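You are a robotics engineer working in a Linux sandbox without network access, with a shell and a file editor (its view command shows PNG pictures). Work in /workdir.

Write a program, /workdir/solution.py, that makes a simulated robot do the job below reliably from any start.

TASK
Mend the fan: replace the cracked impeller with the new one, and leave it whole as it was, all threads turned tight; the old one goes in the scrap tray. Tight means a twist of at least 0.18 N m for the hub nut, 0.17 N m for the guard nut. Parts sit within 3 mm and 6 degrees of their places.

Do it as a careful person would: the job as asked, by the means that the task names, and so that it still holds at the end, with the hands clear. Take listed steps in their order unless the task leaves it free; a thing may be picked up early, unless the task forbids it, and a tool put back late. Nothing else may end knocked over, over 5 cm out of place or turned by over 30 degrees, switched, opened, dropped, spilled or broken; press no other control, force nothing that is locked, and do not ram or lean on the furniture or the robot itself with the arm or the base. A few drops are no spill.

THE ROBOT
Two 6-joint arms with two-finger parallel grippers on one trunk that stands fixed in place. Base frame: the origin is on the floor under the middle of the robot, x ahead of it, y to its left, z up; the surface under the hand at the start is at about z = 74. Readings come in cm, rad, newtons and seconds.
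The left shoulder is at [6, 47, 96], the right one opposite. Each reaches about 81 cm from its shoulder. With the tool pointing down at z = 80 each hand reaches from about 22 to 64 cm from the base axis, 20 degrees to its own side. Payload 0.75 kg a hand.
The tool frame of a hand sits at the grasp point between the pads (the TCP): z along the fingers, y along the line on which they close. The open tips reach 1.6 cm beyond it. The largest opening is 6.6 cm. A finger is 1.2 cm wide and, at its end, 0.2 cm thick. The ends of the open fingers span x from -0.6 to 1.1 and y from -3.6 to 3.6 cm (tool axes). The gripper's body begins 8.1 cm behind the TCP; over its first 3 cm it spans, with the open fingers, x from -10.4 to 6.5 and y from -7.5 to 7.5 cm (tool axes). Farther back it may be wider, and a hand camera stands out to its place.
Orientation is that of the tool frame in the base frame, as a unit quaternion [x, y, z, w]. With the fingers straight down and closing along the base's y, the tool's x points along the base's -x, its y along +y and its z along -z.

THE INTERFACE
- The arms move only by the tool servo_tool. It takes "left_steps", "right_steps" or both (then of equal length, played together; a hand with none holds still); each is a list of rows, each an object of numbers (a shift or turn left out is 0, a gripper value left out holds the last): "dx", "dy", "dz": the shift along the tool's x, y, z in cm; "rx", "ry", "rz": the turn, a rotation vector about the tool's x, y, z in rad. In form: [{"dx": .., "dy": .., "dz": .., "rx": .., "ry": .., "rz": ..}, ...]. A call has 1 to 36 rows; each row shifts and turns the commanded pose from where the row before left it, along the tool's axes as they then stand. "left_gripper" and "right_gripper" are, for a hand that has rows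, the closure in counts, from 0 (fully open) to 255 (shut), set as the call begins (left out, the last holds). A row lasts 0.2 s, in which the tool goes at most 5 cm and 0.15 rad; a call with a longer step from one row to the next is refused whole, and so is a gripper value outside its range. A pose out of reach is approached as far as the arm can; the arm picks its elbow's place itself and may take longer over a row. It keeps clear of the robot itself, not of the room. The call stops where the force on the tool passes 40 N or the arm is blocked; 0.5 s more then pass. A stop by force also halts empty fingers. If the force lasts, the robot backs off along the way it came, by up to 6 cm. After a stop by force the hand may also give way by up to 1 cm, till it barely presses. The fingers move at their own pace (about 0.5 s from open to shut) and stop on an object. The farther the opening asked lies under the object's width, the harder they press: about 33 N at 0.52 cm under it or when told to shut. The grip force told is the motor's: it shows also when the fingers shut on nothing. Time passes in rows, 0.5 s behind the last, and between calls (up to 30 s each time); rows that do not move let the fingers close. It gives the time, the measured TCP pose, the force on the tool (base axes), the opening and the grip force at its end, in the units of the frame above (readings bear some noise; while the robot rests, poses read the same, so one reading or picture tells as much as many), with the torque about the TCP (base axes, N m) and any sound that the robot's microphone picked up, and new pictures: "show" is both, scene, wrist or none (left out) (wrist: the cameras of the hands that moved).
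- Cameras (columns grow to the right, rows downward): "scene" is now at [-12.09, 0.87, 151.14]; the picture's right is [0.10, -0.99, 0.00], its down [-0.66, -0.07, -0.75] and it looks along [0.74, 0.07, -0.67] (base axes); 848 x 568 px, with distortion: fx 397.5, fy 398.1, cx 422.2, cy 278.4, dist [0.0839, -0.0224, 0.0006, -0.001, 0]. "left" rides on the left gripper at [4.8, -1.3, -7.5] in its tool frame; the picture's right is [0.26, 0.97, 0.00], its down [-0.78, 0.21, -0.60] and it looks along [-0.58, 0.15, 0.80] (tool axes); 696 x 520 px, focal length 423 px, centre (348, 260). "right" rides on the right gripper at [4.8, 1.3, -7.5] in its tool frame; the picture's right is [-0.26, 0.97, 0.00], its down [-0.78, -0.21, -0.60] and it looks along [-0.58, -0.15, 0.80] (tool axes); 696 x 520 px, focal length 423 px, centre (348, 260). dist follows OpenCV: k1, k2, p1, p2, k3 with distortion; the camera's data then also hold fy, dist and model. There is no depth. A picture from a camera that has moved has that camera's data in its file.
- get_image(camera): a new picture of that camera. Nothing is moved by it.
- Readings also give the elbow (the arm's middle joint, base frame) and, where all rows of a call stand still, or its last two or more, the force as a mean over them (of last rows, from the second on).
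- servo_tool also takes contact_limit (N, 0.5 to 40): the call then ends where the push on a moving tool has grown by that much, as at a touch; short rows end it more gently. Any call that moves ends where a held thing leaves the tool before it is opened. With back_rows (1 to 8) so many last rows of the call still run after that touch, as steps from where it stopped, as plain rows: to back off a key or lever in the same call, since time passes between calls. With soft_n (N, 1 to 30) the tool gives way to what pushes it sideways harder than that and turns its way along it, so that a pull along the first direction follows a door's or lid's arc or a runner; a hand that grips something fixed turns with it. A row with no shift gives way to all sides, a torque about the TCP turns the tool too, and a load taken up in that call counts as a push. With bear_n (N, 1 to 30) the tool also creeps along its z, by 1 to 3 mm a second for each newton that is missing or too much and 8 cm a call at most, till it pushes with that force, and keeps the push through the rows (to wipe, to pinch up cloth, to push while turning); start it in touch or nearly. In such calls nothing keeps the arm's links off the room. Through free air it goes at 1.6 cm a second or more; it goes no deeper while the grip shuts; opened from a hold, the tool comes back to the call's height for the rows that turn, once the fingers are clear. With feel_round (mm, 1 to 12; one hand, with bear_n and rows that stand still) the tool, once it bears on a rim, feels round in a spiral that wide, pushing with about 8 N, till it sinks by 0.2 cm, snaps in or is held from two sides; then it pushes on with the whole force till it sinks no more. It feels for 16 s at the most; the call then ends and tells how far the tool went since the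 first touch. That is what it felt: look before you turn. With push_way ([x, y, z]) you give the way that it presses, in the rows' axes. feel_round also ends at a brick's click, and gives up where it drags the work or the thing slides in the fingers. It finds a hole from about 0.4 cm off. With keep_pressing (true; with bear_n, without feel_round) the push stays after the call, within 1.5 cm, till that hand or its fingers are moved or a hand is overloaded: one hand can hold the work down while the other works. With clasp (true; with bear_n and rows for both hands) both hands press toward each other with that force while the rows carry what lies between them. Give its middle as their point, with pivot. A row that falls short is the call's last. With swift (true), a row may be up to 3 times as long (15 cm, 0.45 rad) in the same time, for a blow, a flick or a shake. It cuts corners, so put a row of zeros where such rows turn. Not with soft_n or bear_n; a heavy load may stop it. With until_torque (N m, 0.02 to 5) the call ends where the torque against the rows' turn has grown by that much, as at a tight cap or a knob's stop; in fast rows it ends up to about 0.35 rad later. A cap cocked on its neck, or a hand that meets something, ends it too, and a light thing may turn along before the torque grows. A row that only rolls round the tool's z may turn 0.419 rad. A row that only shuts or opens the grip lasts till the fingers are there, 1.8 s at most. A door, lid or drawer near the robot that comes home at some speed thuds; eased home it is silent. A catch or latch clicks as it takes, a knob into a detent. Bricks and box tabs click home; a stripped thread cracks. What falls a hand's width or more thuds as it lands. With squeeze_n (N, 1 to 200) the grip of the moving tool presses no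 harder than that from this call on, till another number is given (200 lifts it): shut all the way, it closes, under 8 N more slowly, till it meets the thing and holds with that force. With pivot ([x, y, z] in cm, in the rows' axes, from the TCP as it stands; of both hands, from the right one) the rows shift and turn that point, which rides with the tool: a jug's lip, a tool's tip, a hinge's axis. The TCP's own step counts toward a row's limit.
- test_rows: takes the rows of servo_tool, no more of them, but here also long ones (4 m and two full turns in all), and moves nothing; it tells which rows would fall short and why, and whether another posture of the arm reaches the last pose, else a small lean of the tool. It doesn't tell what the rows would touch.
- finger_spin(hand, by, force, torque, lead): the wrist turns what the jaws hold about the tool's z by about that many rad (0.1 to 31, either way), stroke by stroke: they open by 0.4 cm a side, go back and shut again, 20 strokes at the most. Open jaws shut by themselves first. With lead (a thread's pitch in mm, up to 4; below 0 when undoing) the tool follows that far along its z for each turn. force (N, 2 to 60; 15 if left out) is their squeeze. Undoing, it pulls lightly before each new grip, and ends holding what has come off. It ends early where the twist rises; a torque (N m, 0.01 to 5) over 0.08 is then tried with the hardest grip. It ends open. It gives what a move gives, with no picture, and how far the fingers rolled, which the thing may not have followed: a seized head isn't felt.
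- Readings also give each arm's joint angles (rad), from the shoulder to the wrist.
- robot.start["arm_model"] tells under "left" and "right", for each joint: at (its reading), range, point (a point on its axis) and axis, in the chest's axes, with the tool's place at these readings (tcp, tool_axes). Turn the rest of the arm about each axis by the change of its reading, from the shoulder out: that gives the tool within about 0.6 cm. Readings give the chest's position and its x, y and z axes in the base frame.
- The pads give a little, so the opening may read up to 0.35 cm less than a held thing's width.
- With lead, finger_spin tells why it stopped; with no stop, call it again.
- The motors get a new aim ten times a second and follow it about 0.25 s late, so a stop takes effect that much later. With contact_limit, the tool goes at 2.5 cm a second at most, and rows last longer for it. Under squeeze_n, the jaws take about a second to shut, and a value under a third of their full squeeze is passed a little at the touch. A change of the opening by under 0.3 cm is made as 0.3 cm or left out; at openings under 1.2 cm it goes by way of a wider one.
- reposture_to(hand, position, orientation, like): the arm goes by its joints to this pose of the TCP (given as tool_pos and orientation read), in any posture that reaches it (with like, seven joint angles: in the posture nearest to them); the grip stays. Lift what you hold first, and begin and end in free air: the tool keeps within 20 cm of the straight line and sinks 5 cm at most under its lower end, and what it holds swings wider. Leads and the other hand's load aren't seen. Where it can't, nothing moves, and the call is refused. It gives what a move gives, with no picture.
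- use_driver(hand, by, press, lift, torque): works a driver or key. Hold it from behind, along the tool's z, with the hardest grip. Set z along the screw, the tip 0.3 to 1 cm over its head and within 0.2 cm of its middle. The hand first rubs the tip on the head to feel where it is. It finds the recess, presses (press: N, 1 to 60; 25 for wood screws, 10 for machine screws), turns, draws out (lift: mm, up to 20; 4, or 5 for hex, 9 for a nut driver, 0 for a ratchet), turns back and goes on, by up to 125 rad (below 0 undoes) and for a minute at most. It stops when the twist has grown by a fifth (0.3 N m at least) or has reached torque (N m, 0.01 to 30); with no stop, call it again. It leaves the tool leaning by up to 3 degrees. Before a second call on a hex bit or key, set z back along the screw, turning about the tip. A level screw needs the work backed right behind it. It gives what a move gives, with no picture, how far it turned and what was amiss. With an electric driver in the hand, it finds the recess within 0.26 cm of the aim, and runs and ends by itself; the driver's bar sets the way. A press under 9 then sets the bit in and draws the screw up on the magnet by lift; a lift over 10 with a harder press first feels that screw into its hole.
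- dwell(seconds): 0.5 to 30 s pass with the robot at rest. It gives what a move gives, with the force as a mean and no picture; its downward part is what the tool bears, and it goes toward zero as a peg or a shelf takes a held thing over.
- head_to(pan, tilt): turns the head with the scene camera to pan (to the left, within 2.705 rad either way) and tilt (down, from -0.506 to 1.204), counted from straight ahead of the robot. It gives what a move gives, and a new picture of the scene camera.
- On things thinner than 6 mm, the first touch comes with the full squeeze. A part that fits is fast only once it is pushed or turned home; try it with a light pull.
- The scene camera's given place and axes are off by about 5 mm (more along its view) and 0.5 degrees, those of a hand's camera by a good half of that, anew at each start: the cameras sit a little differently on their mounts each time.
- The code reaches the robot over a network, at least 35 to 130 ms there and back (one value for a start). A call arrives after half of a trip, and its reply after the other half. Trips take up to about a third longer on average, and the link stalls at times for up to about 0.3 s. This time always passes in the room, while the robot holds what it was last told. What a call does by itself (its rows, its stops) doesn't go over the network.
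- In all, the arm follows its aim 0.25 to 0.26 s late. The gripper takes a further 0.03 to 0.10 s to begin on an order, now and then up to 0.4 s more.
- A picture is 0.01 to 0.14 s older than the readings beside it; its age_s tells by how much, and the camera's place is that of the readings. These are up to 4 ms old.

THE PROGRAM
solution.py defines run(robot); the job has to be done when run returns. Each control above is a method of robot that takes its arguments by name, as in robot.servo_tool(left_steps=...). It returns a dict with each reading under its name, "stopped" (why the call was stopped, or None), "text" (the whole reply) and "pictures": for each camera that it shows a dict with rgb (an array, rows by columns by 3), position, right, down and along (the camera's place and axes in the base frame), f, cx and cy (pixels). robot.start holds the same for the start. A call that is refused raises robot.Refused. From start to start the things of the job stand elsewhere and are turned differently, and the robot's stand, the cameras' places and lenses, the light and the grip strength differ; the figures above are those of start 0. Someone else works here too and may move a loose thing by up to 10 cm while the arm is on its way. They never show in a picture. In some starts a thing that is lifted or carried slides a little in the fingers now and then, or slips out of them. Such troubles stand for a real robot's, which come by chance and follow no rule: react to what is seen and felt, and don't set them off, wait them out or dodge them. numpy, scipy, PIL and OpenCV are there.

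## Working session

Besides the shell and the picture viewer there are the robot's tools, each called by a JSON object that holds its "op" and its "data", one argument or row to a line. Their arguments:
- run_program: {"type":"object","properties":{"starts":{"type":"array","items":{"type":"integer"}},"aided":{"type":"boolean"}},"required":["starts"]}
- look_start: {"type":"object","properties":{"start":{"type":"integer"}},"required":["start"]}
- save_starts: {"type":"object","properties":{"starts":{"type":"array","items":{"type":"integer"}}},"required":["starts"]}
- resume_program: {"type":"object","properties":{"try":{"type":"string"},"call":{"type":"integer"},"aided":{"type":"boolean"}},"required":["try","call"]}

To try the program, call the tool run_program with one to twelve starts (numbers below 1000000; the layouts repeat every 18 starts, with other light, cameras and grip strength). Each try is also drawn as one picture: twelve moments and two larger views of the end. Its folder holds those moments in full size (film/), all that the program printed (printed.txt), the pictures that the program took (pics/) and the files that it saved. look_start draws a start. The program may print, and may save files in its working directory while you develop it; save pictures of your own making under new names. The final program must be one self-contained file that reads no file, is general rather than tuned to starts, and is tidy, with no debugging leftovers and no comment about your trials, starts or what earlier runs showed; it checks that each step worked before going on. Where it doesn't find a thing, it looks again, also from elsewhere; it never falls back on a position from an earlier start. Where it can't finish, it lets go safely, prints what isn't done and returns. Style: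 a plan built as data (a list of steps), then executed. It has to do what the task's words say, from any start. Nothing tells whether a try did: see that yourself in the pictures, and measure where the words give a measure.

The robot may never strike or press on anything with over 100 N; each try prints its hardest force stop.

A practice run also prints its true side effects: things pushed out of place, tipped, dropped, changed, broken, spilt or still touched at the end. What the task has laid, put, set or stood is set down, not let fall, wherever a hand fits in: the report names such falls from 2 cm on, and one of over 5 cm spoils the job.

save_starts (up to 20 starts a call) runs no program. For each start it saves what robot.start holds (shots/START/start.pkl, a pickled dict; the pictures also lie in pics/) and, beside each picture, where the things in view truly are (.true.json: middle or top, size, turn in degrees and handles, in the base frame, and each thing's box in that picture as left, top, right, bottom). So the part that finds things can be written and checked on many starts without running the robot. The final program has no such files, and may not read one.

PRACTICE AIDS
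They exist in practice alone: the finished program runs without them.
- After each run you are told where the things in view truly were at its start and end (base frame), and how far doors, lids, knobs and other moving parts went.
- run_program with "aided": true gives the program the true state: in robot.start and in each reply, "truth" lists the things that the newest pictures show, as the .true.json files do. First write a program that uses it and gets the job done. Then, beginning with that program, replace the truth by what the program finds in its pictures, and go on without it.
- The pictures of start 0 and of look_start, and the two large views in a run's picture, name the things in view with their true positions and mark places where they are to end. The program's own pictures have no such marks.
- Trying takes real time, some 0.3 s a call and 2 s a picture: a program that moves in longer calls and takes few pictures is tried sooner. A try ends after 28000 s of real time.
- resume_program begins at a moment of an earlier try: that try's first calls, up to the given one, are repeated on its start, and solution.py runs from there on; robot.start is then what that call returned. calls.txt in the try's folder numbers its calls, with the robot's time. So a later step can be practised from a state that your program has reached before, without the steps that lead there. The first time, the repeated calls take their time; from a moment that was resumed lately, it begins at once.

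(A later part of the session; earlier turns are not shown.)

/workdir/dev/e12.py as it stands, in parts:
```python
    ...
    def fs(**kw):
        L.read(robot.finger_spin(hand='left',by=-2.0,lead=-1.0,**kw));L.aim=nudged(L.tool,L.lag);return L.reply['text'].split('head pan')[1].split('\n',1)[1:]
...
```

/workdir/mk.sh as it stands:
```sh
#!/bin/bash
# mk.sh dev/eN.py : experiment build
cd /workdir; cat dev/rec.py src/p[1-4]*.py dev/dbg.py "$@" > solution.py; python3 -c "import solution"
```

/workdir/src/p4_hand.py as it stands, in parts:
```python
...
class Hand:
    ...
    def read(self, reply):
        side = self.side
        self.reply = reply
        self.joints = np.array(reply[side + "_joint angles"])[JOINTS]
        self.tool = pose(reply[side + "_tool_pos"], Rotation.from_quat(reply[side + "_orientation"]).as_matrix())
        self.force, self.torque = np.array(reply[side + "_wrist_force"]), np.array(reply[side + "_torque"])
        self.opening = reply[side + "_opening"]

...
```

```bash
cd /workdir; cat src/p1_geometry.py src/p2_vision.py
```

```text
from collections import namedtuple

import cv2
import numpy as np
from scipy import ndimage
from scipy.spatial.transform import Rotation

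TABLE = 74.0
UP = np.array([0.0, 0.0, 1.0])


# ---------------------------------------------------------------- geometry

def pose(p=(0, 0, 0), turn=(0, 0, 0)):
    """A 4 x 4 pose from a place and a rotation vector or matrix."""
    T = np.eye(4)
    turn = np.asarray(turn, float)
    T[:3, :3] = (Rotation.from_matrix(turn) if turn.ndim == 2 else Rotation.from_rotvec(turn)).as_matrix()
    T[:3, 3] = p
    return T


def spin(angle):
    return pose(turn=(0, 0, angle))


def lifted(T, dz):
    return pose((0, 0, dz)) @ T


def apply(T, points):
    return np.asarray(points, float) @ T[:3, :3].T + T[:3, 3]


def rotvec(R):
    return Rotation.from_matrix(R[:3, :3]).as_rotvec()


def difference(A, B):
    """Shift and turn, in the base's axes, that lead from pose B to pose A."""
    return np.r_[A[:3, 3] - B[:3, 3], rotvec(A[:3, :3] @ B[:3, :3].T)]


def nudged(T, step):
    return pose(T[:3, 3] + step[:3], pose(turn=step[3:])[:3, :3] @ T[:3, :3])


def heading(T):
    return np.arctan2(T[1, 0], T[0, 0])


def wrap(angle, period=2 * np.pi):
    return (angle + period / 2) % period - period / 2


def length(v):
    return float(np.linalg.norm(v))


inverse = np.linalg.inv
DOWNWARD = pose(turn=(np.pi, 0, 0))      # a tool that points down, its x along the x of the thing


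# ---------------------------------------------------------------- fitting outlines to pictures

# Points along an outline: place, tangent, outward direction, the radius of a wire (0 for an edge),
# what tells the inside from the outside, and a weight.
Outline = namedtuple("Outline", "points tangents outward radius kind weight")
ANY, BLUE, RED, WHITE, DARK = range(5)


def outline(points, tangents, outward=None, radius=0.0, kind=ANY, weight=1.0):
    ones = np.ones(len(points))
    outward = np.zeros(3) if outward is None else outward
    return Outline(points, tangents * ones[:, None], outward * ones[:, None], radius * ones,
                   (kind * ones).astype(int), weight * ones)


def joined(parts):
    return Outline(*(np.concatenate(field) for field in zip(*parts)))


def only(edges, keep):
    return Outline(*(field[keep] for field in edges))


def placed(T, edges):
    R = T[:3, :3]
    return edges._replace(points=apply(T, edges.points), tangents=edges.tangents @ R.T, outward=edges.outward @ R.T)


def circle(r, z, count=40, **how):
    a = (np.arange(count) + 0.5) * 2 * np.pi / count
    out = np.c_[np.cos(a), np.sin(a), 0 * a]
    return outline(r * out + z * UP, np.cross(UP, out), out, **how)


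def line(a, b, count, **how):
    a, b = np.array(a, float), np.array(b, float)
    return outline(a + (b - a) * ((np.arange(count) + 0.5) / count)[:, None], (b - a) / length(b - a), **how)


def drum(eye, r, bottom, top, count=40, **how):
    """The silhouette of an upright cylinder's two rims, seen from above."""
    rim = circle(r, top, count, **how)
    rim.points[rim.outward @ eye > r, 2] = bottom
    return rim


def behind(eye, points, r, bottom, top, centre=(0, 0)):
    """Which points an upright cylinder hides from the eye."""
    hidden = np.zeros(len(points), bool)
    for z in np.linspace(bottom, top, 7):
        along = (z - points[:, 2]) / (eye[2] - points[:, 2])
        crossing = points + (eye - points) * along[:, None]
        hidden |= (along > 1e-3) & (np.linalg.norm(crossing[:, :2] - centre, axis=1) < r)
    return hidden


class View:
    """A pinhole picture with its camera's pose, and a mask of what is not to be looked at."""

    def __init__(self, picture, camera):
        self.camera, self.f, self.rgb = camera, picture["f"], picture["rgb"]
        self.centre = np.array([picture["cx"], picture["cy"]]) - 0.5
        tone = cv2.GaussianBlur(np.sqrt(self.rgb.astype(np.float32) + 4), (0, 0), 0.8)
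        r, g, b = cv2.split(tone)
        total = r + g + b
        self.tone = tone
        self.insides = cv2.merge([30 * (b - r) / total, 45 * (r - g) / total, 0.5 * b + 15 * (b - r) / total, -total / 3])
        self.masked = np.zeros(tone.shape[:2], np.uint8)
        self.masked[:4] = self.masked[-4:] = self.masked[:, :4] = self.masked[:, -4:] = 1

    def local(self, points):
        return (points - self.camera[:3, 3]) @ self.camera[:3, :3]

    def project(self, points):
        d = self.local(points)
        return self.centre + self.f * d[..., :2] / np.maximum(d[..., 2:], 0.5)

    def on_plane(self, pixels, z):
        rays = np.c_[(np.atleast_2d(pixels) - self.centre) / self.f, np.ones(len(np.atleast_2d(pixels)))] @ self.camera[:3, :3].T
        return self.camera[:3, 3] + rays * ((z - self.camera[2, 3]) / rays[:, 2:])

    def mask(self, pixels, margin=6):
        hull = cv2.convexHull(np.round(pixels).astype(np.int32))
        cv2.fillConvexPoly(self.masked, hull, 1)
        cv2.polylines(self.masked, [hull], True, 1, 2 * margin)

    def sees(self, points):
        x, y = np.clip(np.round(self.project(points)).astype(int), 0, np.array(self.masked.shape[::-1]) - 1).T
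        return (self.masked[y, x] == 0) & (self.local(points)[:, 2] > 2)

    def trace(self, shape, T, clip=True):
        """The outline of a shape at pose T, with its pixels, their outward normals and the wires' half widths."""
        edges = placed(T, shape(apply(inverse(T), self.camera[:3, 3])))
        edges = only(edges, self.sees(edges.points) if clip else self.local(edges.points)[:, 2] > 2)
        pixels = self.project(edges.points)
        along = self.project(edges.points + 0.01 * edges.tangents) - pixels
        normals = along[:, ::-1] * [1, -1] / (np.linalg.norm(along, axis=1)[:, None] + 1e-9)
        normals[((self.project(edges.points + 0.01 * edges.outward) - pixels) * normals).sum(1) < 0] *= -1
        return edges, pixels, normals, edges.radius * self.f / self.local(edges.points)[:, 2]

    def profiles(self, shape, T, reach):
        """How much the picture looks like the outline at each offset across it, from 0 to 1."""
        edges, pixels, normals, half = self.trace(shape, T)
        if not len(pixels):
            return edges, normals, np.zeros(3), np.zeros((0, 3))
        pad = 2 * int(half.max()) + 4
        steps = np.arange(-2 * reach - pad, 2 * reach + pad + 1) / 2
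        beside = (normals[:, ::-1] * [1, -1])[:, None, None] * np.array([-1.5, 0, 1.5])[:, None]
        grid = (pixels[:, None, None] + normals[:, None, None] * steps[:, None, None] + beside).astype(np.float32)
        grid = grid.reshape(len(pixels), -1, 2)

        def slope(image):
            values = cv2.remap(image, grid, None, cv2.INTER_LINEAR, borderMode=cv2.BORDER_REPLICATE)
            return np.gradient(values.reshape(len(pixels), len(steps), 3, -1).mean(2), axis=1)

        rows = np.arange(len(pixels))
        signed = -slope(self.insides)[rows, :, np.maximum(edges.kind - 1, 0)]
        strength = np.where(edges.kind[:, None] == ANY, np.linalg.norm(slope(self.tone), axis=2), np.maximum(signed, 0))
        index = np.arange(pad, len(steps) - pad)
        sides = [ndimage.map_coordinates(strength, np.broadcast_arrays(rows[:, None], index + side * 2 * half[:, None]), order=1)
                 for side in (-1, 1)]
        strength = np.sqrt(sides[0] * sides[1])
        return edges, normals, steps[index], strength / (strength + 0.2)

    def match(self, shape, T, reach):
        """For each point of the outline: the offset to the picture's edge, its weight, and its slope by the pose."""
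        edges, normals, steps, strength = self.profiles(shape, T, reach + 1)
        rows = np.arange(len(normals))
        best = (strength * np.exp(-0.25 * (steps / reach) ** 2))[:, 1:-1].argmax(1) + 1
        before, peak, after = (strength[rows, best + k] for k in (-1, 0, 1))
        offset = steps[best] + 0.25 * np.clip((before - after) / np.minimum(before - 2 * peak + after, -1e-9), -2, 2)
        d = self.local(edges.points)
        pull = np.c_[normals, -(normals * d[:, :2]).sum(1) / d[:, 2]] * (self.f / d[:, 2:]) @ self.camera[:3, :3].T
        return offset, np.clip(2.5 * peak - 0.4, 0, 1), edges.weight, np.c_[pull, np.cross(edges.points - T[:3, 3], pull)]


Fit = namedtuple("Fit", "pose support count")


def refine(sights, T, spread, reaches=(8, 6, 4, 3, 2, 2), prior=None):
    """Pulls a pose onto the edges of (view, shape) pairs; spread is the doubt in its six parts (cm and rad, base axes)."""
    prior = T if prior is None else prior
    doubt = 1 / np.square(spread)
    for reach in reaches:
        offset, clear, weight, slope = (np.concatenate(x) for x in zip(*(v.match(s, T, reach) for v, s in sights)))
        step, known = np.zeros(6), difference(T, prior)
        for scale in (0.6 * reach, 0.4 * reach, 0.25 * reach, 0.25 * reach):
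            w = clear * weight / (1 + ((offset - slope @ step) / scale) ** 2) / max(1, reach / 3)
            step = np.linalg.solve(slope.T @ (slope * w[:, None]) + np.diag(doubt), slope.T @ (w * offset) - doubt * known)
        T = nudged(T, step)
    agree = clear * (np.abs(offset - slope @ step) < 1.2)
    return Fit(T, float((agree * weight).sum() / (weight.sum() + 1e-9)), len(offset))


def search(view, shape, guesses, reach, keep=3):
    """The best few of some guessed poses, each slid across the picture by up to reach pixels."""
    blur = 1.5
    slopes = [np.concatenate([cv2.Sobel(cv2.GaussianBlur(image, (0, 0), blur), -1, *order) / 8
                              for image in (view.tone.mean(2, keepdims=True).repeat(2, 2), view.insides)], axis=2)[..., 1:]
              for order in ((1, 0), (0, 1))]
    shifts = np.stack(np.meshgrid(*[np.arange(-reach, reach + 1, 3)] * 2), -1)
    limit = np.array(view.masked.shape[::-1]) - 1
    found = []
    for T in guesses:
        edges, pixels, normals, half = view.trace(shape, T, clip=False)
        near = np.all((pixels > -reach) & (pixels < limit + reach), axis=1)
        sign = np.where(np.arange(len(half)) % 2, 1, -1)
        pixels = pixels + normals * (sign * np.where(half > 0, np.maximum(half, blur), 0))[:, None]
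        edges, pixels, normals = only(edges, near), pixels[near], normals[near]
        x, y = np.moveaxis(np.clip(np.round(pixels).astype(int) + shifts[:, :, None], 0, limit), -1, 0)
        slope = slopes[0][y, x, edges.kind] * normals[:, 0] + slopes[1][y, x, edges.kind] * normals[:, 1]
        strength = np.where(edges.kind == ANY, np.abs(slope), np.maximum(-slope, 0))
        score = ((strength / (strength + 0.15) - 0.2) * (view.masked[y, x] == 0)) @ edges.weight
        peaks = np.argwhere(score == ndimage.maximum_filter(score, 5))
        for i, j in sorted(peaks, key=lambda ij: -score[tuple(ij)])[:keep]:
            middle = edges.points.mean(0) if len(pixels) else T[:3, 3]
            there = view.on_plane(view.project(middle) + shifts[i, j], middle[2])[0]
            found.append((score[i, j], pose(there - middle) @ T))
    return [T for _, T in sorted(found, key=lambda f: -f[0])[:keep]]


def locate(view, shape, guess, spread, reach=30, turns=(0,), lifts=(0,)):
    """Finds a shape near a guessed pose: a coarse search, then the refinement that the edges bear out best."""
    guesses = [lifted(guess, dz) @ spin(a) for a in turns for dz in lifts]
    fits = [refine([(view, shape)], T, spread) for T in [guess] + search(view, shape, guesses, reach)]
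    return max(fits, key=lambda fit: (fit.support - 0.2) * fit.count)


# ---------------------------------------------------------------- the hand's fingers and camera

FINGER_TIP = 1.755


def finger_edges(opening):
    """For each finger: the two corners of its tip, and the directions in which its edges run back."""
    for side in (-1, 1):
        y = side * (opening / 2 - 0.01)
        yield (np.array([0.727, y, FINGER_TIP]), np.array([-0.251, y, FINGER_TIP]), np.array([0, side * 0.213, 0]),
               np.array([0.207, side * 0.419, -1]), np.array([-0.343, side * 0.092, -1]))


def fingers(opening):
    parts = []
    for front, back, thickness, outer, rear in finger_edges(opening):
        parts += [line(front, back, 16), line(back + 0.1 * rear, back + 2 * rear, 25),
                  line(front + thickness + 0.1 * outer, front + thickness + 2 * outer, 25)]
    return lambda eye: joined(parts)


def mask_fingers(view, tool, opening):
    for front, back, thickness, outer, rear in finger_edges(opening):
        tips = view.project(apply(tool, [front + thickness, back, front]))
        farther = view.project(apply(tool, [front + thickness + outer, back + rear]))
        view.mask(np.r_[tips, tips[:2] + 40 * (farther - tips[:2])])
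```

```bash
cd /workdir; cat src/p3_shapes.py src/p4_hand.py dev/dbg.py dev/rec.py dev/e12.py
```

```text
# ---------------------------------------------------------------- the parts, each upright on its own foot (cm)

class D:
    post_r = 9.9
    plate, plate_top = 11.0, 0.7
    nut_r, nut_head, nut_top, nut_seat = 1.22, 1.05, 2.15, 10.6
    ring_r = [2.98, 4.08, 5.17, 6.275, 7.41, 8.42]
    ring_z = [12.94, 12.90, 12.845, 12.49, 11.90, 10.68]
    wire, spoke = 0.09, 0.14
    spoke_z = [12.94, 12.90, 12.845, 12.49, 11.90, 10.68]
    knob_r, knob_foot, knob_top = 1.966, 12.63, 14.38


def post(k, z=0.0):
    return spin(k * 2 * np.pi / 3) @ pose((D.post_r, 0, z))


def mounted(T, shape):
    back = inverse(T)
    return lambda eye: placed(T, shape(apply(back, eye)))


def together(*shapes):
    return lambda eye: joined([shape(eye) for shape in shapes])


def guard_nut(eye):
    return drum(eye, D.nut_r, D.nut_head, D.nut_top, 36, kind=BLUE, weight=2.0)


def plate(eye):
    sides = []
    for k in range(4):
        side = placed(spin(k * np.pi / 2), line((D.plate, -D.plate, D.plate_top), (D.plate, D.plate, D.plate_top), 36,
                                                outward=np.array([1, 0, 0]), kind=BLUE))
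        if side.outward[0] @ eye > D.plate:
            side.points[:, 2] = 0
        sides.append(side)
    edges = joined(sides)
    return only(edges, ~behind(eye, edges.points, 8.8, 5, 11.5))


def guard(eye):
    """The guard, in the frame of the fan that it sits on."""
    parts = [circle(r, z, int(10 * r), radius=D.wire) for r, z in zip(D.ring_r, D.ring_z)]
    bends = np.c_[D.ring_r, np.zeros(6), D.spoke_z]
    spoke = joined([line(a + 0.25 * (b - a), a + 0.75 * (b - a), 3, radius=D.spoke) for a, b in zip(bends, bends[1:])])
    wires = joined(parts + [placed(spin(k * np.pi / 3), spoke) for k in range(6)])
    wires = only(wires, ~behind(eye, wires.points, D.knob_r + 0.2, D.knob_foot, D.knob_top))
    return joined([wires, drum(eye, D.knob_r, D.knob_foot, D.knob_top, 40)])


def closed_fan(nuts):
    return together(plate, guard, *(mounted(post(k, D.nut_seat), guard_nut) for k in nuts))


# ---------------------------------------------------------------- an arm with its hand

JOINTS = [0, 1, 3, 4, 5, 6]                                  # the third reading is a dummy
STICTION = np.array([6, -13, 10, 8, 8, 9]) * 1e-3            # rad that a joint trails by; signs keep the wiggle small
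WIDEST = 6.6
ROLL_LIMIT = 2.88


class Trouble(Exception):
    """A step didn't work."""


def camera_pose(picture):
    return pose(picture["position"], np.stack([picture[axis] for axis in ("right", "down", "along")], 1))


class Hand:
    def __init__(self, robot, side):
        self.robot, self.side = robot, side
        model = robot.start["arm_model"][side]
        chest = pose(robot.start["chest position"], np.array(robot.start["chest axes"]).T)
        self.zero = np.array(model["at"])[JOINTS]
        self.points = apply(chest, np.array(model["point"])[JOINTS])
        self.axes = np.array(model["axis"])[JOINTS] @ chest[:3, :3].T
        self.axes /= np.linalg.norm(self.axes, axis=1)[:, None]
        self.rest = chest @ pose(model["tcp"], np.array(model["tool_axes"]).T)
        self.roll_sense = np.sign(self.axes[5] @ self.rest[:3, 2])
        self.shoulder = self.points[0, :2]
        self.read(robot.start)
        self.aim, self.lag = self.tool, np.zeros(6)
        self.mount = inverse(self.tool) @ camera_pose(robot.start["pictures"][side])

    def read(self, reply):
        side = self.side
        self.reply = reply
        self.joints = np.array(reply[side + "_joint angles"])[JOINTS]
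        self.tool = pose(reply[side + "_tool_pos"], Rotation.from_quat(reply[side + "_orientation"]).as_matrix())
        self.force, self.torque = np.array(reply[side + "_wrist_force"]), np.array(reply[side + "_torque"])
        self.opening = reply[side + "_opening"]

    def forward(self, joints):
        """The tool's pose at these joint angles, and how it changes with each of them."""
        T, axes, points = np.eye(4), [], []
        for axis, point, angle in zip(self.axes, self.points, joints - self.zero):
            axes.append(T[:3, :3] @ axis)
            points.append(apply(T, point))
            T = T @ pose(point, axis * angle) @ pose(-point)
        T = T @ self.rest
        return T, np.r_[np.cross(axes, T[:3, 3] - points).T, np.transpose(axes)]

    def solve(self, T):
        """Joint angles for a pose of the tool."""
        joints = self.joints.copy()
        for _ in range(60):
            now, slope = self.forward(joints)
            step = np.linalg.lstsq(slope, difference(T, now), rcond=None)[0]
            joints += step * min(1, 0.4 / (np.abs(step).max() + 1e-12))
            if np.abs(step).max() < 1e-5:
                joints[5] = wrap(joints[5])
                return joints
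        raise Trouble("a place is out of the %s arm's reach" % self.side)

    def roll_at(self, T):
        """The wrist's roll at a pose, counted about the tool's z."""
        return self.roll_sense * self.solve(T)[5]

    def rolled(self, T, roll):
        """The same place and lean as T, with the wrist at this roll."""
        return T @ spin(roll - self.roll_at(T))

    def within_roll(self, T):
        """T, turned about the tool's z if it lies near the end of the wrist's range."""
        return self.rolled(T, np.clip(self.roll_at(T), -ROLL_LIMIT, ROLL_LIMIT))

    def play(self, poses, width=None, **how):
        """Runs the commanded pose through these poses; gives the reason if it was stopped."""
        for first in range(0, len(poses), 36):
            rows = []
            for T in poses[first:first + 36]:
                step = inverse(self.aim) @ T
                rows.append(dict(zip(("dx", "dy", "dz", "rx", "ry", "rz"), map(float, np.r_[step[:3, 3], rotvec(step)]))))
                self.aim = T
            order = {self.side + "_steps": rows}
            if width is not None:
                order[self.side + "_gripper"] = int(round(255 * (1 - width / WIDEST)))
            self.read(self.robot.servo_tool(**order, **how))
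            if self.reply["stopped"] or "bear_n" in how or "soft_n" in how:
                self.aim = self.tool
            if self.reply["stopped"]:
                break
        return self.reply["stopped"]

    def way(self, T, step=3.5):
        """Poses on the straight way from the commanded pose to T, the wrist rolling within its range."""
        first, last = self.roll_at(self.aim), self.roll_at(T)
        start = self.aim @ spin(-first)
        change = difference(T @ spin(-last), start)
        turn = length(change[3:]) + abs(last - first)
        count = int(np.ceil(max(length(change[:3]) / step, turn / 0.14, 1)))
        return [nudged(start, change * t) @ spin(first + (last - first) * t) for t in np.arange(1, count + 1) / count]

    def move(self, T, step=3.5, **how):
        return self.play(self.way(nudged(T, self.lag), step), **how)

    def shift(self, by, step=3.5, **how):
        return self.play(self.way(pose(by) @ self.aim, step), **how)

    def grip(self, width, **how):
        self.play([self.aim], width, **how)

    def roll(self, to, rise=0.0, rate=0.41, **how):
        angle = to - self.roll_at(self.aim)
        count = int(np.ceil(abs(angle) / rate + 1e-6))
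        return self.play([self.aim @ pose((0, 0, -rise * t), (0, 0, angle * t)) for t in np.arange(1, count + 1) / count], **how)

    def settle(self, T, within=0.1, tries=4, step=3.5, **how):
        """Brings the read pose to T: a dying wiggle frees the joints from their friction, and what is left is corrected."""
        slope = self.forward(self.solve(T))[1]
        for _ in range(tries):
            goal = nudged(T, self.lag)
            wiggle = [nudged(goal, slope @ STICTION * 1.5 * (1 - 0.08 * i) * (-1) ** i) for i in range(10)]
            if self.play(self.way(goal, step) + wiggle + [goal], **how):
                return False
            miss = difference(T, self.tool)
            self.lag = self.lag + miss
            if length(miss[:3]) < within and length(miss[3:]) < 0.012:
                return True
        return False

    def look(self):
        view = View(self.robot.get_image(camera=self.side)["pictures"][self.side], self.tool @ self.mount)
        mask_fingers(view, self.tool, self.opening)
        return view

    def calibrate(self):
        """Finds where the camera sits on the hand, from the fingers' outlines at two openings."""
        sights = []
        for width in (WIDEST, 2.4):
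            self.grip(width)
            picture = self.robot.get_image(camera=self.side)["pictures"][self.side]
            sights.append((View(picture, np.eye(4)), mounted(inverse(self.mount), fingers(self.opening))))
        spread = (0.3, 0.3, 0.3, 0.006, 0.006, 0.006)
        starts = search(*sights[0], [pose((0, 0, z)) for z in (-0.5, -0.25, 0, 0.25, 0.5)], 45, keep=5)
        fit = max((refine(sights, T, spread, prior=np.eye(4)) for T in starts), key=lambda fit: fit.support)
        self.mount = self.mount @ inverse(fit.pose)
        return fit


np.set_printoptions(precision=2, suppress=True, linewidth=200)
def show6(d): return '%s %s'%(d[:3],np.degrees(d[3:]).round(1))
def say(h,tag,T=None):
    r=h.reply; extra=r['text'].split('head pan')[1].split('\n',1)[1:]
    print(tag,'#%d'%h.robot.n,'t',r['time_s'],'p',h.tool[:3,3],'err',show6(difference(h.tool,h.aim if T is None else T)),'q6 %.2f'%h.joints[5],'F',h.force,'T',h.torque,'w',h.opening,r['stopped'] or '',extra or '',flush=True)
def things(tr,name): return [t for t in tr or [] if t['name']==name]
def truth(h,*names):
    print('   truth',[(t['name'][-5:],t.get('centre'),t['yaw'],t.get('tilt')) for t in h.robot.truth or [] if t['name'] in names],flush=True)
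_look=Hand.look
def _look2(self,tag=''):
    v=_look(self); self.robot.note('pic',tag,v.camera,self.tool,self.opening); return v
Hand.look=_look2
import pickle, os, glob
def checkpoint(robot,state):
    pickle.dump(state,open('state_%d.pkl'%robot.n,'wb'))
def hand_state(h): return {k:v for k,v in h.__dict__.items() if k not in('robot','reply')}
import pickle as _pk, cv2 as _cv, os as _os
class Recorder:
    """Development only: logs every call and reply."""
    def __init__(self, robot):
        self._r, self.start, self.Refused, self.n = robot, robot.start, robot.Refused, 0
        self.truth=robot.start.get('truth'); self._f = open('rec.pkl', 'wb'); self._put('start', {}, robot.start)
    def _put(self, name, kw, r):
        r = dict(r)
        if r.get('pictures'):
            r['pictures'] = {c: dict(p, rgb=_cv.imencode('.png', p['rgb'])[1]) for c, p in r['pictures'].items()}
        _pk.dump((name, kw, r), self._f); self._f.flush()
    def note(self, *a):
        _pk.dump(('note', a, {}), self._f); self._f.flush()
    def __getattr__(self, name):
        def call(**kw):
            r = getattr(self._r, name)(**kw); self.n += 1
            self._put(name, kw, r)
            if r.get('pictures'): self.truth=r.get('truth')
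            return r
        return call
FANSP=(1,1,1,.06,.06,.1)
def run(robot):
    robot=Recorder(robot)
    L,R=Hand(robot,'left'),Hand(robot,'right')
    fr=things(robot.start['truth'],'fan frame')[0];fan=pose(np.r_[fr['centre'][:2],74],(0,0,np.radians(fr['yaw']+90)))
    R.move(pose((30,-40,105))@spin(np.pi)@DOWNWARD)
    L.move(L.rolled(pose((38,45,98))@DOWNWARD,0))
    f=L.calibrate()
    L.move(L.rolled(pose(fan[:3,3]+[0,0,28])@DOWNWARD,0),width=3.2)
    on=[0,1,2]
    f=locate(L.look('top'),closed_fan(on),fan,FANSP,60,(-.08,0,.08),(-1,0,1));fan=f.pose
    k=2
    def at(z): return L.within_roll(fan@post(k,z+FINGER_TIP)@DOWNWARD)
    L.move(at(19),width=4.5)
    for z,tol in ((15,0.3),(13.3,0.15)):
        T=at(z);L.settle(T,tol,width=3.2 if z<14 else 4.5)
        f=locate(L.look('nut'),closed_fan(on),fan,FANSP,15);fan=f.pose
    nut=fan@post(k,D.nut_seat)
    def angle():
        t=robot.truth;fr=things(t,'fan frame')[0];return wrap(things(t,'guard nut')[k]['yaw']-fr['yaw'],360)
    def centre(roll,z=1.5):
        nonlocal nut
        L.grip(3.2)
        for i in range(2):
            T=L.rolled(nut@pose((0,0,z+FINGER_TIP))@DOWNWARD,roll);L.settle(T,0.15,tries=2)
            f=locate(L.look('open'),guard_nut,nut,(.3,.3,.3,.001,.001,.001),15)
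            if f.support<0.5: raise Trouble('lost')
            d=length(f.pose[:3,3]-nut[:3,3]);nut=f.pose
            if d<0.15: break
    def fs(**kw):
        L.read(robot.finger_spin(hand='left',by=-2.0,lead=-1.0,**kw));L.aim=nudged(L.tool,L.lag);return L.reply['text'].split('head pan')[1].split('\n',1)[1:]
    def flying(): L.roll(-1.5,rate=0.44,width=0,swift=True)
    def wiggle():
        L.grip(0);L.play([L.aim@spin(a) for a in [0.1,-0.3,-0.5]*10])
    def runup():
        L.grip(0);L.play([L.aim@spin(a) for a in [0.2,0.2,0.2,-0.24,-0.68,-1.1]],swift=True)
    def plain(): L.grip(0);L.roll(-0.5,rate=0.1)
    def slow(): L.grip(0);L.roll(-0.3,rate=0.02)
    def tilt():
        L.grip(0);A=L.aim;P=pose((0,0,FINGER_TIP))
        L.play([A@P@pose(turn=(0.06*np.cos(i*.8),0.06*np.sin(i*.8),0))@spin(-0.04*i)@inverse(P) for i in range(30)]+[A@spin(-1.2)])
    def cw():
        L.grip(0);o=[]
        for i in range(8): L.play([L.aim@spin(0.07)]*2);L.look('cw');o.append((angle(),L.torque[2]))
        return np.array(o).tolist()
    for name,fn,z in (('flying',flying,1.5),('runup',runup,1.5),('wiggle',wiggle,1.5),('deep',plain,1.0),('slow',slow,1.5),('tilt',tilt,1.5),('spin60',lambda:fs(force=60,torque=1.0),1.5),('spin30',lambda:fs(force=30),1.5),('cw',cw,1.5)):
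        centre(0.6,z);a0=angle();o=fn();tz=L.torque[2]
        L.look('after');a1=angle();print('RESULT',name,a0,'->',a1,tz,o or '',flush=True)
        for i in range(4):
            if angle()<4: break
            centre(-0.6);L.grip(0);L.roll(-0.6+min(2.5,np.radians(angle()+3)),rate=0.1);L.look('back')
            if angle()>4: print('   back',angle(),L.torque[2])
    L.grip(3.2);L.shift((0,0,4))
```

```bash
cd /workdir; sed -i 's/for a in \[0.1,-0.3,-0.5\]\*10/for a in [0.1,-0.3,-0.5,-0.2]*8/' dev/e12.py; python3 - <<'E'
import re
s=open('/workdir/dev/e12.py').read()
s=s.replace("(('flying',flying,1.5),('runup',runup,1.5),('wiggle',wiggle,1.5),('deep',plain,1.0),('slow',slow,1.5),('tilt',tilt,1.5),('spin60',lambda:fs(force=60,torque=1.0),1.5),('spin30',lambda:fs(force=30),1.5),('cw',cw,1.5))",
"(('deep',plain,1.1),('spin30',lambda:fs(force=30),1.3),('wiggle',wiggle,1.3),('slow',slow,1.3),('tilt',tilt,1.3),('spin60',lambda:fs(force=60,torque=1.0),1.3),('cw',cw,1.3))")
open('/workdir/dev/e12.py','w').write(s)
E
./mk.sh dev/e12.py; ls runs; cat dev/lab.py dev/sh.py dev/e9.py
```

```text
002_start3
003_start3
004_start3
004_start6
005_start3
006_start1
007_start1
008_start1
008_start12
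008_start8
008_start9
009_start1
010_start1
011_start1
012_start1
013_start1
014_start1
014_start10
014_start13
014_start8
015_start10
015_start13
015_start8
import sys,time,pickle,json; sys.path.insert(0,'/workdir/dev')
from sh import pics,load,mont
import glob
for _f in sorted(glob.glob('/workdir/src/p[1-4]*.py')): exec(open(_f).read())
np.set_printoptions(precision=2,suppress=True,linewidth=200)
def campose(p): return pose(p['position'],np.stack([p['right'],p['down'],p['along']],1))
def draw(v,items,k=1,g=0.7,crop=None):
    im=cv2.resize((255*(v.rgb[:,:,::-1]/255.)**g).astype(np.uint8),None,fx=k,fy=k,interpolation=cv2.INTER_CUBIC)
    for n,(shape,T) in enumerate(items):
        for u in v.trace(shape,T)[1]: cv2.circle(im,tuple(np.round(((u+.5)*k-.5)*8).astype(int)),7,[(0,255,0),(0,255,255),(255,0,255)][n%3],-1,cv2.LINE_AA,3)
    if crop: im=im[int(crop[0]*k):int(crop[1]*k),int(crop[2]*k):int(crop[3]*k)]
    return im
def show6(d): return '%s %s'%(d[:3],np.degrees(d[3:]).round(1))
def bundle(jobs,keys,reaches,spread=(2,2,2,.2,.2,.2),verbose=True):
    """jobs: list of [views, shape, T]; keys: names in D or (name,index)"""
    def bump(k,d):
        if isinstance(k,tuple): getattr(D,k[0])[k[1]]+=d
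        else: setattr(D,k,getattr(D,k)+d)
    nk=len(keys)
    for reach in reaches:
        H=np.zeros((nk+6*len(jobs),)*2);b=np.zeros(len(H))
        for i,(views,shape,T) in enumerate(jobs):
          for v in views:
            off,cl,wt,S=v.match(shape,T,reach);e,u,n,_=v.trace(shape,T);Jk=[]
            for k in keys:
                bump(k,1e-6);u2=v.trace(shape,T)[1];bump(k,-1e-6)
                Jk.append(((u2-u)*n).sum(1)/1e-6 if len(u2)==len(u) else 0*off)
            Jm=np.c_[np.array(Jk).T,S];w=cl*wt/(1+(off/(0.35*reach))**2);ix=np.r_[:nk,nk+6*i:nk+6*i+6]
            H[np.ix_(ix,ix)]+=Jm.T@(Jm*w[:,None]);b[ix]+=Jm.T@(w*off)
        reg=np.r_[np.ones(nk)*20,np.tile(1/np.square(spread),len(jobs))]
        x=np.linalg.solve(H+np.diag(reg),b)
        for k,d in zip(keys,x): bump(k,d)
        for i,j in enumerate(jobs): j[2]=nudged(j[2],x[nk+6*i:nk+6*i+6])
    if verbose:
        for k in dict.fromkeys(k[0] if isinstance(k,tuple) else k for k in keys): print(k,np.round(getattr(D,k),3).tolist())
def views(run,side='left'):
    """recorded hand views with calibrated cameras"""
    E=load(run);out=[];n=0
    for i,(nm,kw,r) in enumerate(E):
        if nm not in('note','start'): n+=1
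        if nm=='note' and kw[0]=='pic' and len(kw)>2:
            pr=E[i-1][2];cam=list(pr['pictures'])[0]
            if cam!=side: continue
            v=View(pr['pictures'][cam],kw[2]);v.tag,v.tool,v.opening,v.n,v.truth=kw[1],kw[3],kw[4],n,pr.get('truth')
            mask_fingers(v,v.tool,v.opening);out.append(v)
    return out
"""python3 dev/sh.py run [first last] : montage of wrist pictures"""
import sys; sys.path.insert(0,'/workdir/dev')
from ld import *; from mont import *
def pics(run,cam=None):
    E=load(run); out=[]; n=0
    for i,(nm,kw,r) in enumerate(E):
        if nm not in('note','start'): n+=1
        if nm!='start':
            for c,p in (r.get('pictures') or {}).items():
                tag=E[i+1][1][1] if i+1<len(E) and E[i+1][0]=='note' and E[i+1][1][0]=='pic' else ''
                if cam is None or c==cam: out.append(dict(p,tag=tag,n=n,cam=c,truth=r.get('truth')))
    return out
if __name__=='__main__':
    import argparse
    a=argparse.ArgumentParser();a.add_argument('run');a.add_argument('sel',nargs='?',default=':');a.add_argument('-c',default='0,340,100,600');a.add_argument('-s',type=float,default=1);a.add_argument('-n',type=int,default=3);a.add_argument('-t',default='');a.add_argument('-g',type=float,default=0.75);a.add_argument('-cam',default='left')
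    a=a.parse_args();P=pics(a.run,a.cam);P=list(enumerate(P))
    if a.t: P=[p for p in P if any(t in p[1]['tag'] for t in a.t.split(','))]
    P=eval('P['+a.sel+']') if ':' in a.sel else [P[int(i)] for i in a.sel.split(',')]
    y0,y1,x0,x1=map(int,a.c.split(','))
    mont([(255*(p['rgb'][y0:y1,x0:x1,::-1]/255.)**a.g).astype(np.uint8) for i,p in P],'/workdir/v/a.png',a.n,a.s,[f"{i} #{p['n']} {p['tag']}" for i,p in P])
FANSP=(1,1,1,.06,.06,.1)
try: print('can read', os.path.exists('/workdir/runs/009_start1/rec.pkl'), os.getcwd())
except Exception as e: print(e)
def run(robot):
    robot=Recorder(robot)
    L,R=Hand(robot,'left'),Hand(robot,'right')
    R.move(pose((30,-40,105))@spin(np.pi)@DOWNWARD)
    fr=things(robot.start['truth'],'fan frame')[0];fan=pose(np.r_[fr['centre'][:2],74],(0,0,np.radians(fr['yaw']+90)))
    L.move(L.rolled(pose((38,45,98))@DOWNWARD,0))
    f=L.calibrate();print('cal',show6(difference(f.pose,np.eye(4))),f.support)
    L.move(L.rolled(pose(fan[:3,3]+[0,0,28])@DOWNWARD,0),width=3.2)
    on=[0,1,2]
    f=locate(L.look('top'),closed_fan(on),fan,FANSP,60,(-.08,0,.08),(-1,0,1));fan=f.pose;print('fan',f.support)
    def put(xy,below):
        L.shift((0,0,97-L.aim[2,3]))
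        lean=pose(turn=fan[:3,:3])
        T=L.rolled(pose(np.r_[xy,97])@lean@DOWNWARD,L.roll_at(L.aim)*0.9);L.move(T)
        L.move(lifted(T,74+below+2.5-97));say(L,'over');L.look('over')
        L.shift((0,0,-4.5),0.25,contact_limit=4);say(L,'touch');L.look('touch')
        L.grip(min(6.6,L.opening+1.2));L.shift((0,0,3),1);L.look('put');truth(L,'guard nut','fan guard')
        L.shift((0,0,97-L.aim[2,3]))
    for k,pull,spot in ((1,0.25,(49,42)),(2,0.35,(55,42)),(0,0.5,(60,38))):
        def at(z): return L.within_roll(fan@post(k,z+FINGER_TIP)@DOWNWARD)
        L.move(at(19),width=4.5)
        for z,tol in ((15,0.3),(13.3,0.15)):
            T=at(z);L.settle(T,tol,width=3.2 if z<14 else 4.5);say(L,'settle',T)
            f=locate(L.look('nut'),closed_fan(on),fan,FANSP,15);print('fan',f.support,show6(difference(f.pose@post(k,12),fan@post(k,12))));fan=f.pose
        nut=fan@post(k,D.nut_seat);seat=nut
        def grasp():
            top=(inverse(seat)@nut)[2,3]+D.nut_top
            return L.rolled(pose(nut[:3,3],seat[:3,:3])@pose((0,0,max(1.5-top+D.nut_top,D.nut_top-0.95)+FINGER_TIP))@DOWNWARD,L.roll_at(L.aim))
        T=grasp();L.settle(T,0.12);say(L,'settle',T)
        for n in range(11):
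            L.roll(ROLL_LIMIT,rise=grasp()[2,3]-L.tool[2,3])
            f=locate(L.look('open'),guard_nut,nut,(.3,.3,.3,.001,.001,.001),15);nut=f.pose
            T=grasp();e=difference(L.tool,T);print('  nut %.2f'%f.support,(inverse(seat)@nut)[:3,3],'off',e[:3])
            if length(e[:2])>0.13 or abs(e[2])>0.2: L.settle(T,0.1);say(L,'resettle',T)
            L.grip(0);z0=L.tool[2,3];p=pull*(n>=4);L.roll(-ROLL_LIMIT,rise=0.09+p);say(L,'turn%d dz %.2f'%(n,L.tool[2,3]-z0))
            nut=lifted(nut,0.09)
            if n>=4:
                L.look('turn');truth(L,'guard nut','fan frame')
                if L.tool[2,3]-z0>0.09+0.7*p:
                    st=L.shift((0,0,1.5),0.15,contact_limit=4);say(L,'pull')
                    if not st: break
            L.grip(3.15)
        on.remove(k)
        L.shift((0,0,1.5),0.5);L.look('lift');truth(L,'guard nut','fan frame')
        put(spot,FINGER_TIP+1.2)
    def at(z): return L.rolled(fan@pose((0,0,z+FINGER_TIP))@DOWNWARD,0)
    for z,tol in ((20,0.5),(15.5,0.2)):
        T=at(z);L.settle(T,tol,width=5.2)
        f=locate(L.look('knob'),closed_fan(on),fan,FANSP,24);print('fan',f.support,show6(difference(f.pose@post(k,12),fan@post(k,12))));fan=f.pose
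    T=at(13.4);L.settle(T,0.1);L.grip(0);say(L,'knob',T);L.look('held')
    L.shift((0,0,3),0.2,contact_limit=8);say(L,'lift');L.look('held');truth(L,'fan guard','fan frame')
    put((35,54),FINGER_TIP+3.3)
    checkpoint(robot,dict(L=hand_state(L),fan=fan))
    L.grip(6.6)
    for z,yaw in ((28,0),(28,2),(28,-2),(19,-2),(19,0),(19,2),(15,2),(15,0),(15,-2)):
        L.move(L.rolled(fan@pose((0,0,z))@DOWNWARD,yaw)@pose((0,0,0)));L.grip(6.6);L.look('frame')
    for k in range(3):
        L.move(L.within_roll(fan@post(k,18)@DOWNWARD));L.grip(6.6);L.look('post')
        L.move(L.within_roll(fan@post(k,15)@DOWNWARD));L.grip(6.6);L.look('post')
        L.shift((0,0,3))
```

{"op": "run_program", "data": {
  "starts": [8,10,13],
  "aided": true
}}

```text
start 8: the program ran to its end; ended at 176 s after 105 calls; force stops 0; side effects: none; picture: runs/016_start8/film.png
truly, at the start (base frame, cm): fan frame middle [43.3, 16.9, 79.7], turned -136.0 degrees; new impeller middle [48.2, 54.4, 76.0], turned 114.0 degrees; fan guard middle [44.0, 16.1, 86.3], turned -136.0 degrees; hub nut middle [43.3, 16.9, 85.0], turned -136.0 degrees; guard nut middle [50.2, 9.8, 85.7], turned -136.0 degrees; guard nut middle [46.0, 26.4, 85.7], turned -136.0 degrees; guard nut middle [33.7, 14.4, 85.7], turned -136.0 degrees; cracked impeller middle [43.3, 16.9, 81.8], turned -136.0 degrees; fan scrap top [37.3, -16.5, 74.4], turned -103.0 degrees; scrap tray middle [37.3, -16.5, 75.7], turned -103.0 degrees; leaflet middle [71.2, 18.3, 87.3], turned -91.0 degrees
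truly, at the end (base frame, cm): fan frame middle [43.3, 16.8, 79.7], turned -135.0 degrees; new impeller middle [48.2, 54.4, 76.0], turned 114.0 degrees; fan guard middle [44.0, 16.1, 86.3], turned -135.0 degrees; guard nut middle [50.2, 9.8, 85.7], turned -135.0 degrees; guard nut middle [45.9, 26.4, 85.7], turned -135.0 degrees; guard nut middle [33.7, 14.3, 85.7], turned -157.0 degrees; cracked impeller middle [43.3, 16.8, 81.8], turned -135.0 degrees; fan scrap top [37.3, -16.5, 74.4], turned -103.0 degrees; scrap tray middle [37.3, -16.5, 75.7], turned -103.0 degrees; leaflet middle [71.2, 18.3, 87.3], turned -91.0 degrees
RESULT deep 0.0 -> 13.0 -0.48 
RESULT spin30 -3.0 -> 12.0 0.02 ['fingers rolled: -2.007\nstrokes: 3']
RESULT wiggle -3.0 -> 1.0 0.19 
RESULT slow 1.0 -> 12.0 -0.55 
RESULT tilt -3.0 -> 12.0 -0.43 
RESULT spin60 -3.0 -> 12.0 -0.02 ['fingers rolled: -2.007\nstrokes: 2']
RESULT cw -3.0 -> -22.0 0.41 [[-6.0, 0.24], [-10.0, 0.26], [-14.0, 0.38], [-18.0, 0.39], [-21.0, 0.45], [-21.0, 0.28], [-21.0, 0.37], [-21.0, 0.41]]

start 10: the program ran to its end; ended at 182 s after 106 calls; force stops 0; side effects: none; picture: runs/016_start10/film.png
truly, at the start (base frame, cm): fan frame middle [44.7, 23.4, 79.7], turned -74.0 degrees; new impeller middle [67.6, 50.6, 76.0], turned -39.0 degrees; fan guard middle [45.7, 23.7, 86.3], turned -74.0 degrees; hub nut middle [44.7, 23.4, 85.0], turned -74.0 degrees; guard nut middle [54.2, 26.1, 85.7], turned -74.0 degrees; guard nut middle [37.6, 30.3, 85.7], turned -74.0 degrees; guard nut middle [42.3, 13.8, 85.7], turned -74.0 degrees; cracked impeller middle [44.7, 23.4, 81.8], turned -74.0 degrees; fan scrap top [43.4, -19.7, 74.4], turned -112.0 degrees; scrap tray middle [43.4, -19.7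, 75.7], turned -112.0 degrees
truly, at the end (base frame, cm): fan frame middle [44.7, 23.3, 79.7], turned -73.0 degrees; new impeller middle [67.6, 50.6, 76.0], turned -39.0 degrees; fan guard middle [45.7, 23.6, 86.3], turned -73.0 degrees; hub nut middle [44.7, 23.3, 85.0], turned -73.0 degrees; guard nut middle [54.2, 26.1, 85.7], turned -73.0 degrees; guard nut middle [37.6, 30.1, 85.7], turned -73.0 degrees; guard nut middle [42.4, 13.7, 85.7], turned -94.0 degrees; cracked impeller middle [44.7, 23.3, 81.8], turned -73.0 degrees; fan scrap top [43.4, -19.7, 74.4], turned -112.0 degrees; scrap tray middle [43.4, -19.7, 75.7], turned -112.0 degrees; leaflet middle [82.4, 5.2, 87.3], turned -82.0 degrees
RESULT deep 0.0 -> 13.0 -0.47 
RESULT spin30 -2.0 -> 11.0 -0.01 ['fingers rolled: -2.007\nstrokes: 3']
RESULT wiggle -2.0 -> 0.0 0.17 
RESULT slow 0.0 -> 13.0 -0.53 
RESULT tilt -2.0 -> 12.0 -0.44 
RESULT spin60 -2.0 -> 13.0 -0.01 ['fingers rolled: -2.007\nstrokes: 2']
RESULT cw -3.0 -> -21.0 0.43 [[-6.0, 0.26], [-10.0, 0.32], [-14.0, 0.3], [-17.0, 0.46], [-18.0, 0.45], [-20.0, 0.29], [-21.0, 0.42], [-21.0, 0.43]]

start 13: the program ran to its end; ended at 201 s after 114 calls; force stops 0; side effects: none; picture: runs/016_start13/film.png
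truly, at the start (base frame, cm): fan frame middle [43.5, 16.4, 79.7], turned -126.0 degrees; new impeller middle [52.3, 42.8, 76.0], turned -81.0 degrees; fan guard middle [44.3, 15.7, 86.3], turned -126.0 degrees; hub nut middle [43.5, 16.4, 85.0], turned -126.0 degrees; guard nut middle [51.5, 10.5, 85.7], turned -126.0 degrees; guard nut middle [44.5, 26.2, 85.7], turned -126.0 degrees; guard nut middle [34.4, 12.4, 85.7], turned -126.0 degrees; cracked impeller middle [43.5, 16.4, 81.8], turned -126.0 degrees; fan scrap top [46.4, -18.1, 74.4], turned -81.0 degrees; scrap tray middle [46.4, -18.1, 75.7], turned -81.0 degrees
truly, at the end (base frame, cm): fan frame middle [43.5, 16.3, 79.7], turned -126.0 degrees; new impeller middle [52.3, 42.8, 76.0], turned -81.0 degrees; fan guard middle [44.3, 15.7, 86.3], turned -126.0 degrees; hub nut middle [43.5, 16.3, 85.0], turned -126.0 degrees; guard nut middle [51.5, 10.5, 85.7], turned -125.0 degrees; guard nut middle [44.4, 26.1, 85.7], turned -126.0 degrees; guard nut middle [34.4, 12.2, 85.7], turned -147.0 degrees; cracked impeller middle [43.5, 16.3, 81.8], turned -126.0 degrees; fan scrap top [46.4, -18.1, 74.4], turned -81.0 degrees; scrap tray middle [46.4, -18.1, 75.7], turned -81.0 degrees; leaflet middle [75.4, 16.2, 87.3], turned -99.0 degrees
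RESULT deep 0.0 -> 12.0 -0.55 
RESULT spin30 -2.0 -> 11.0 -0.03 ['fingers rolled: -2.007\nstrokes: 3']
RESULT wiggle -2.0 -> 0.0 0.19 
RESULT slow 0.0 -> 12.0 -0.42 
RESULT tilt -1.0 -> 12.0 -0.31 
RESULT spin60 -2.0 -> 12.0 0.03 ['fingers rolled: -2.007\nstrokes: 2']
RESULT cw -1.0 -> -21.0 0.45 [[-4.0, 0.25], [-8.0, 0.26], [-12.0, 0.31], [-16.0, 0.41], [-18.0, 0.42], [-20.0, 0.46], [-21.0, 0.44], [-21.0, 0.45]]
```

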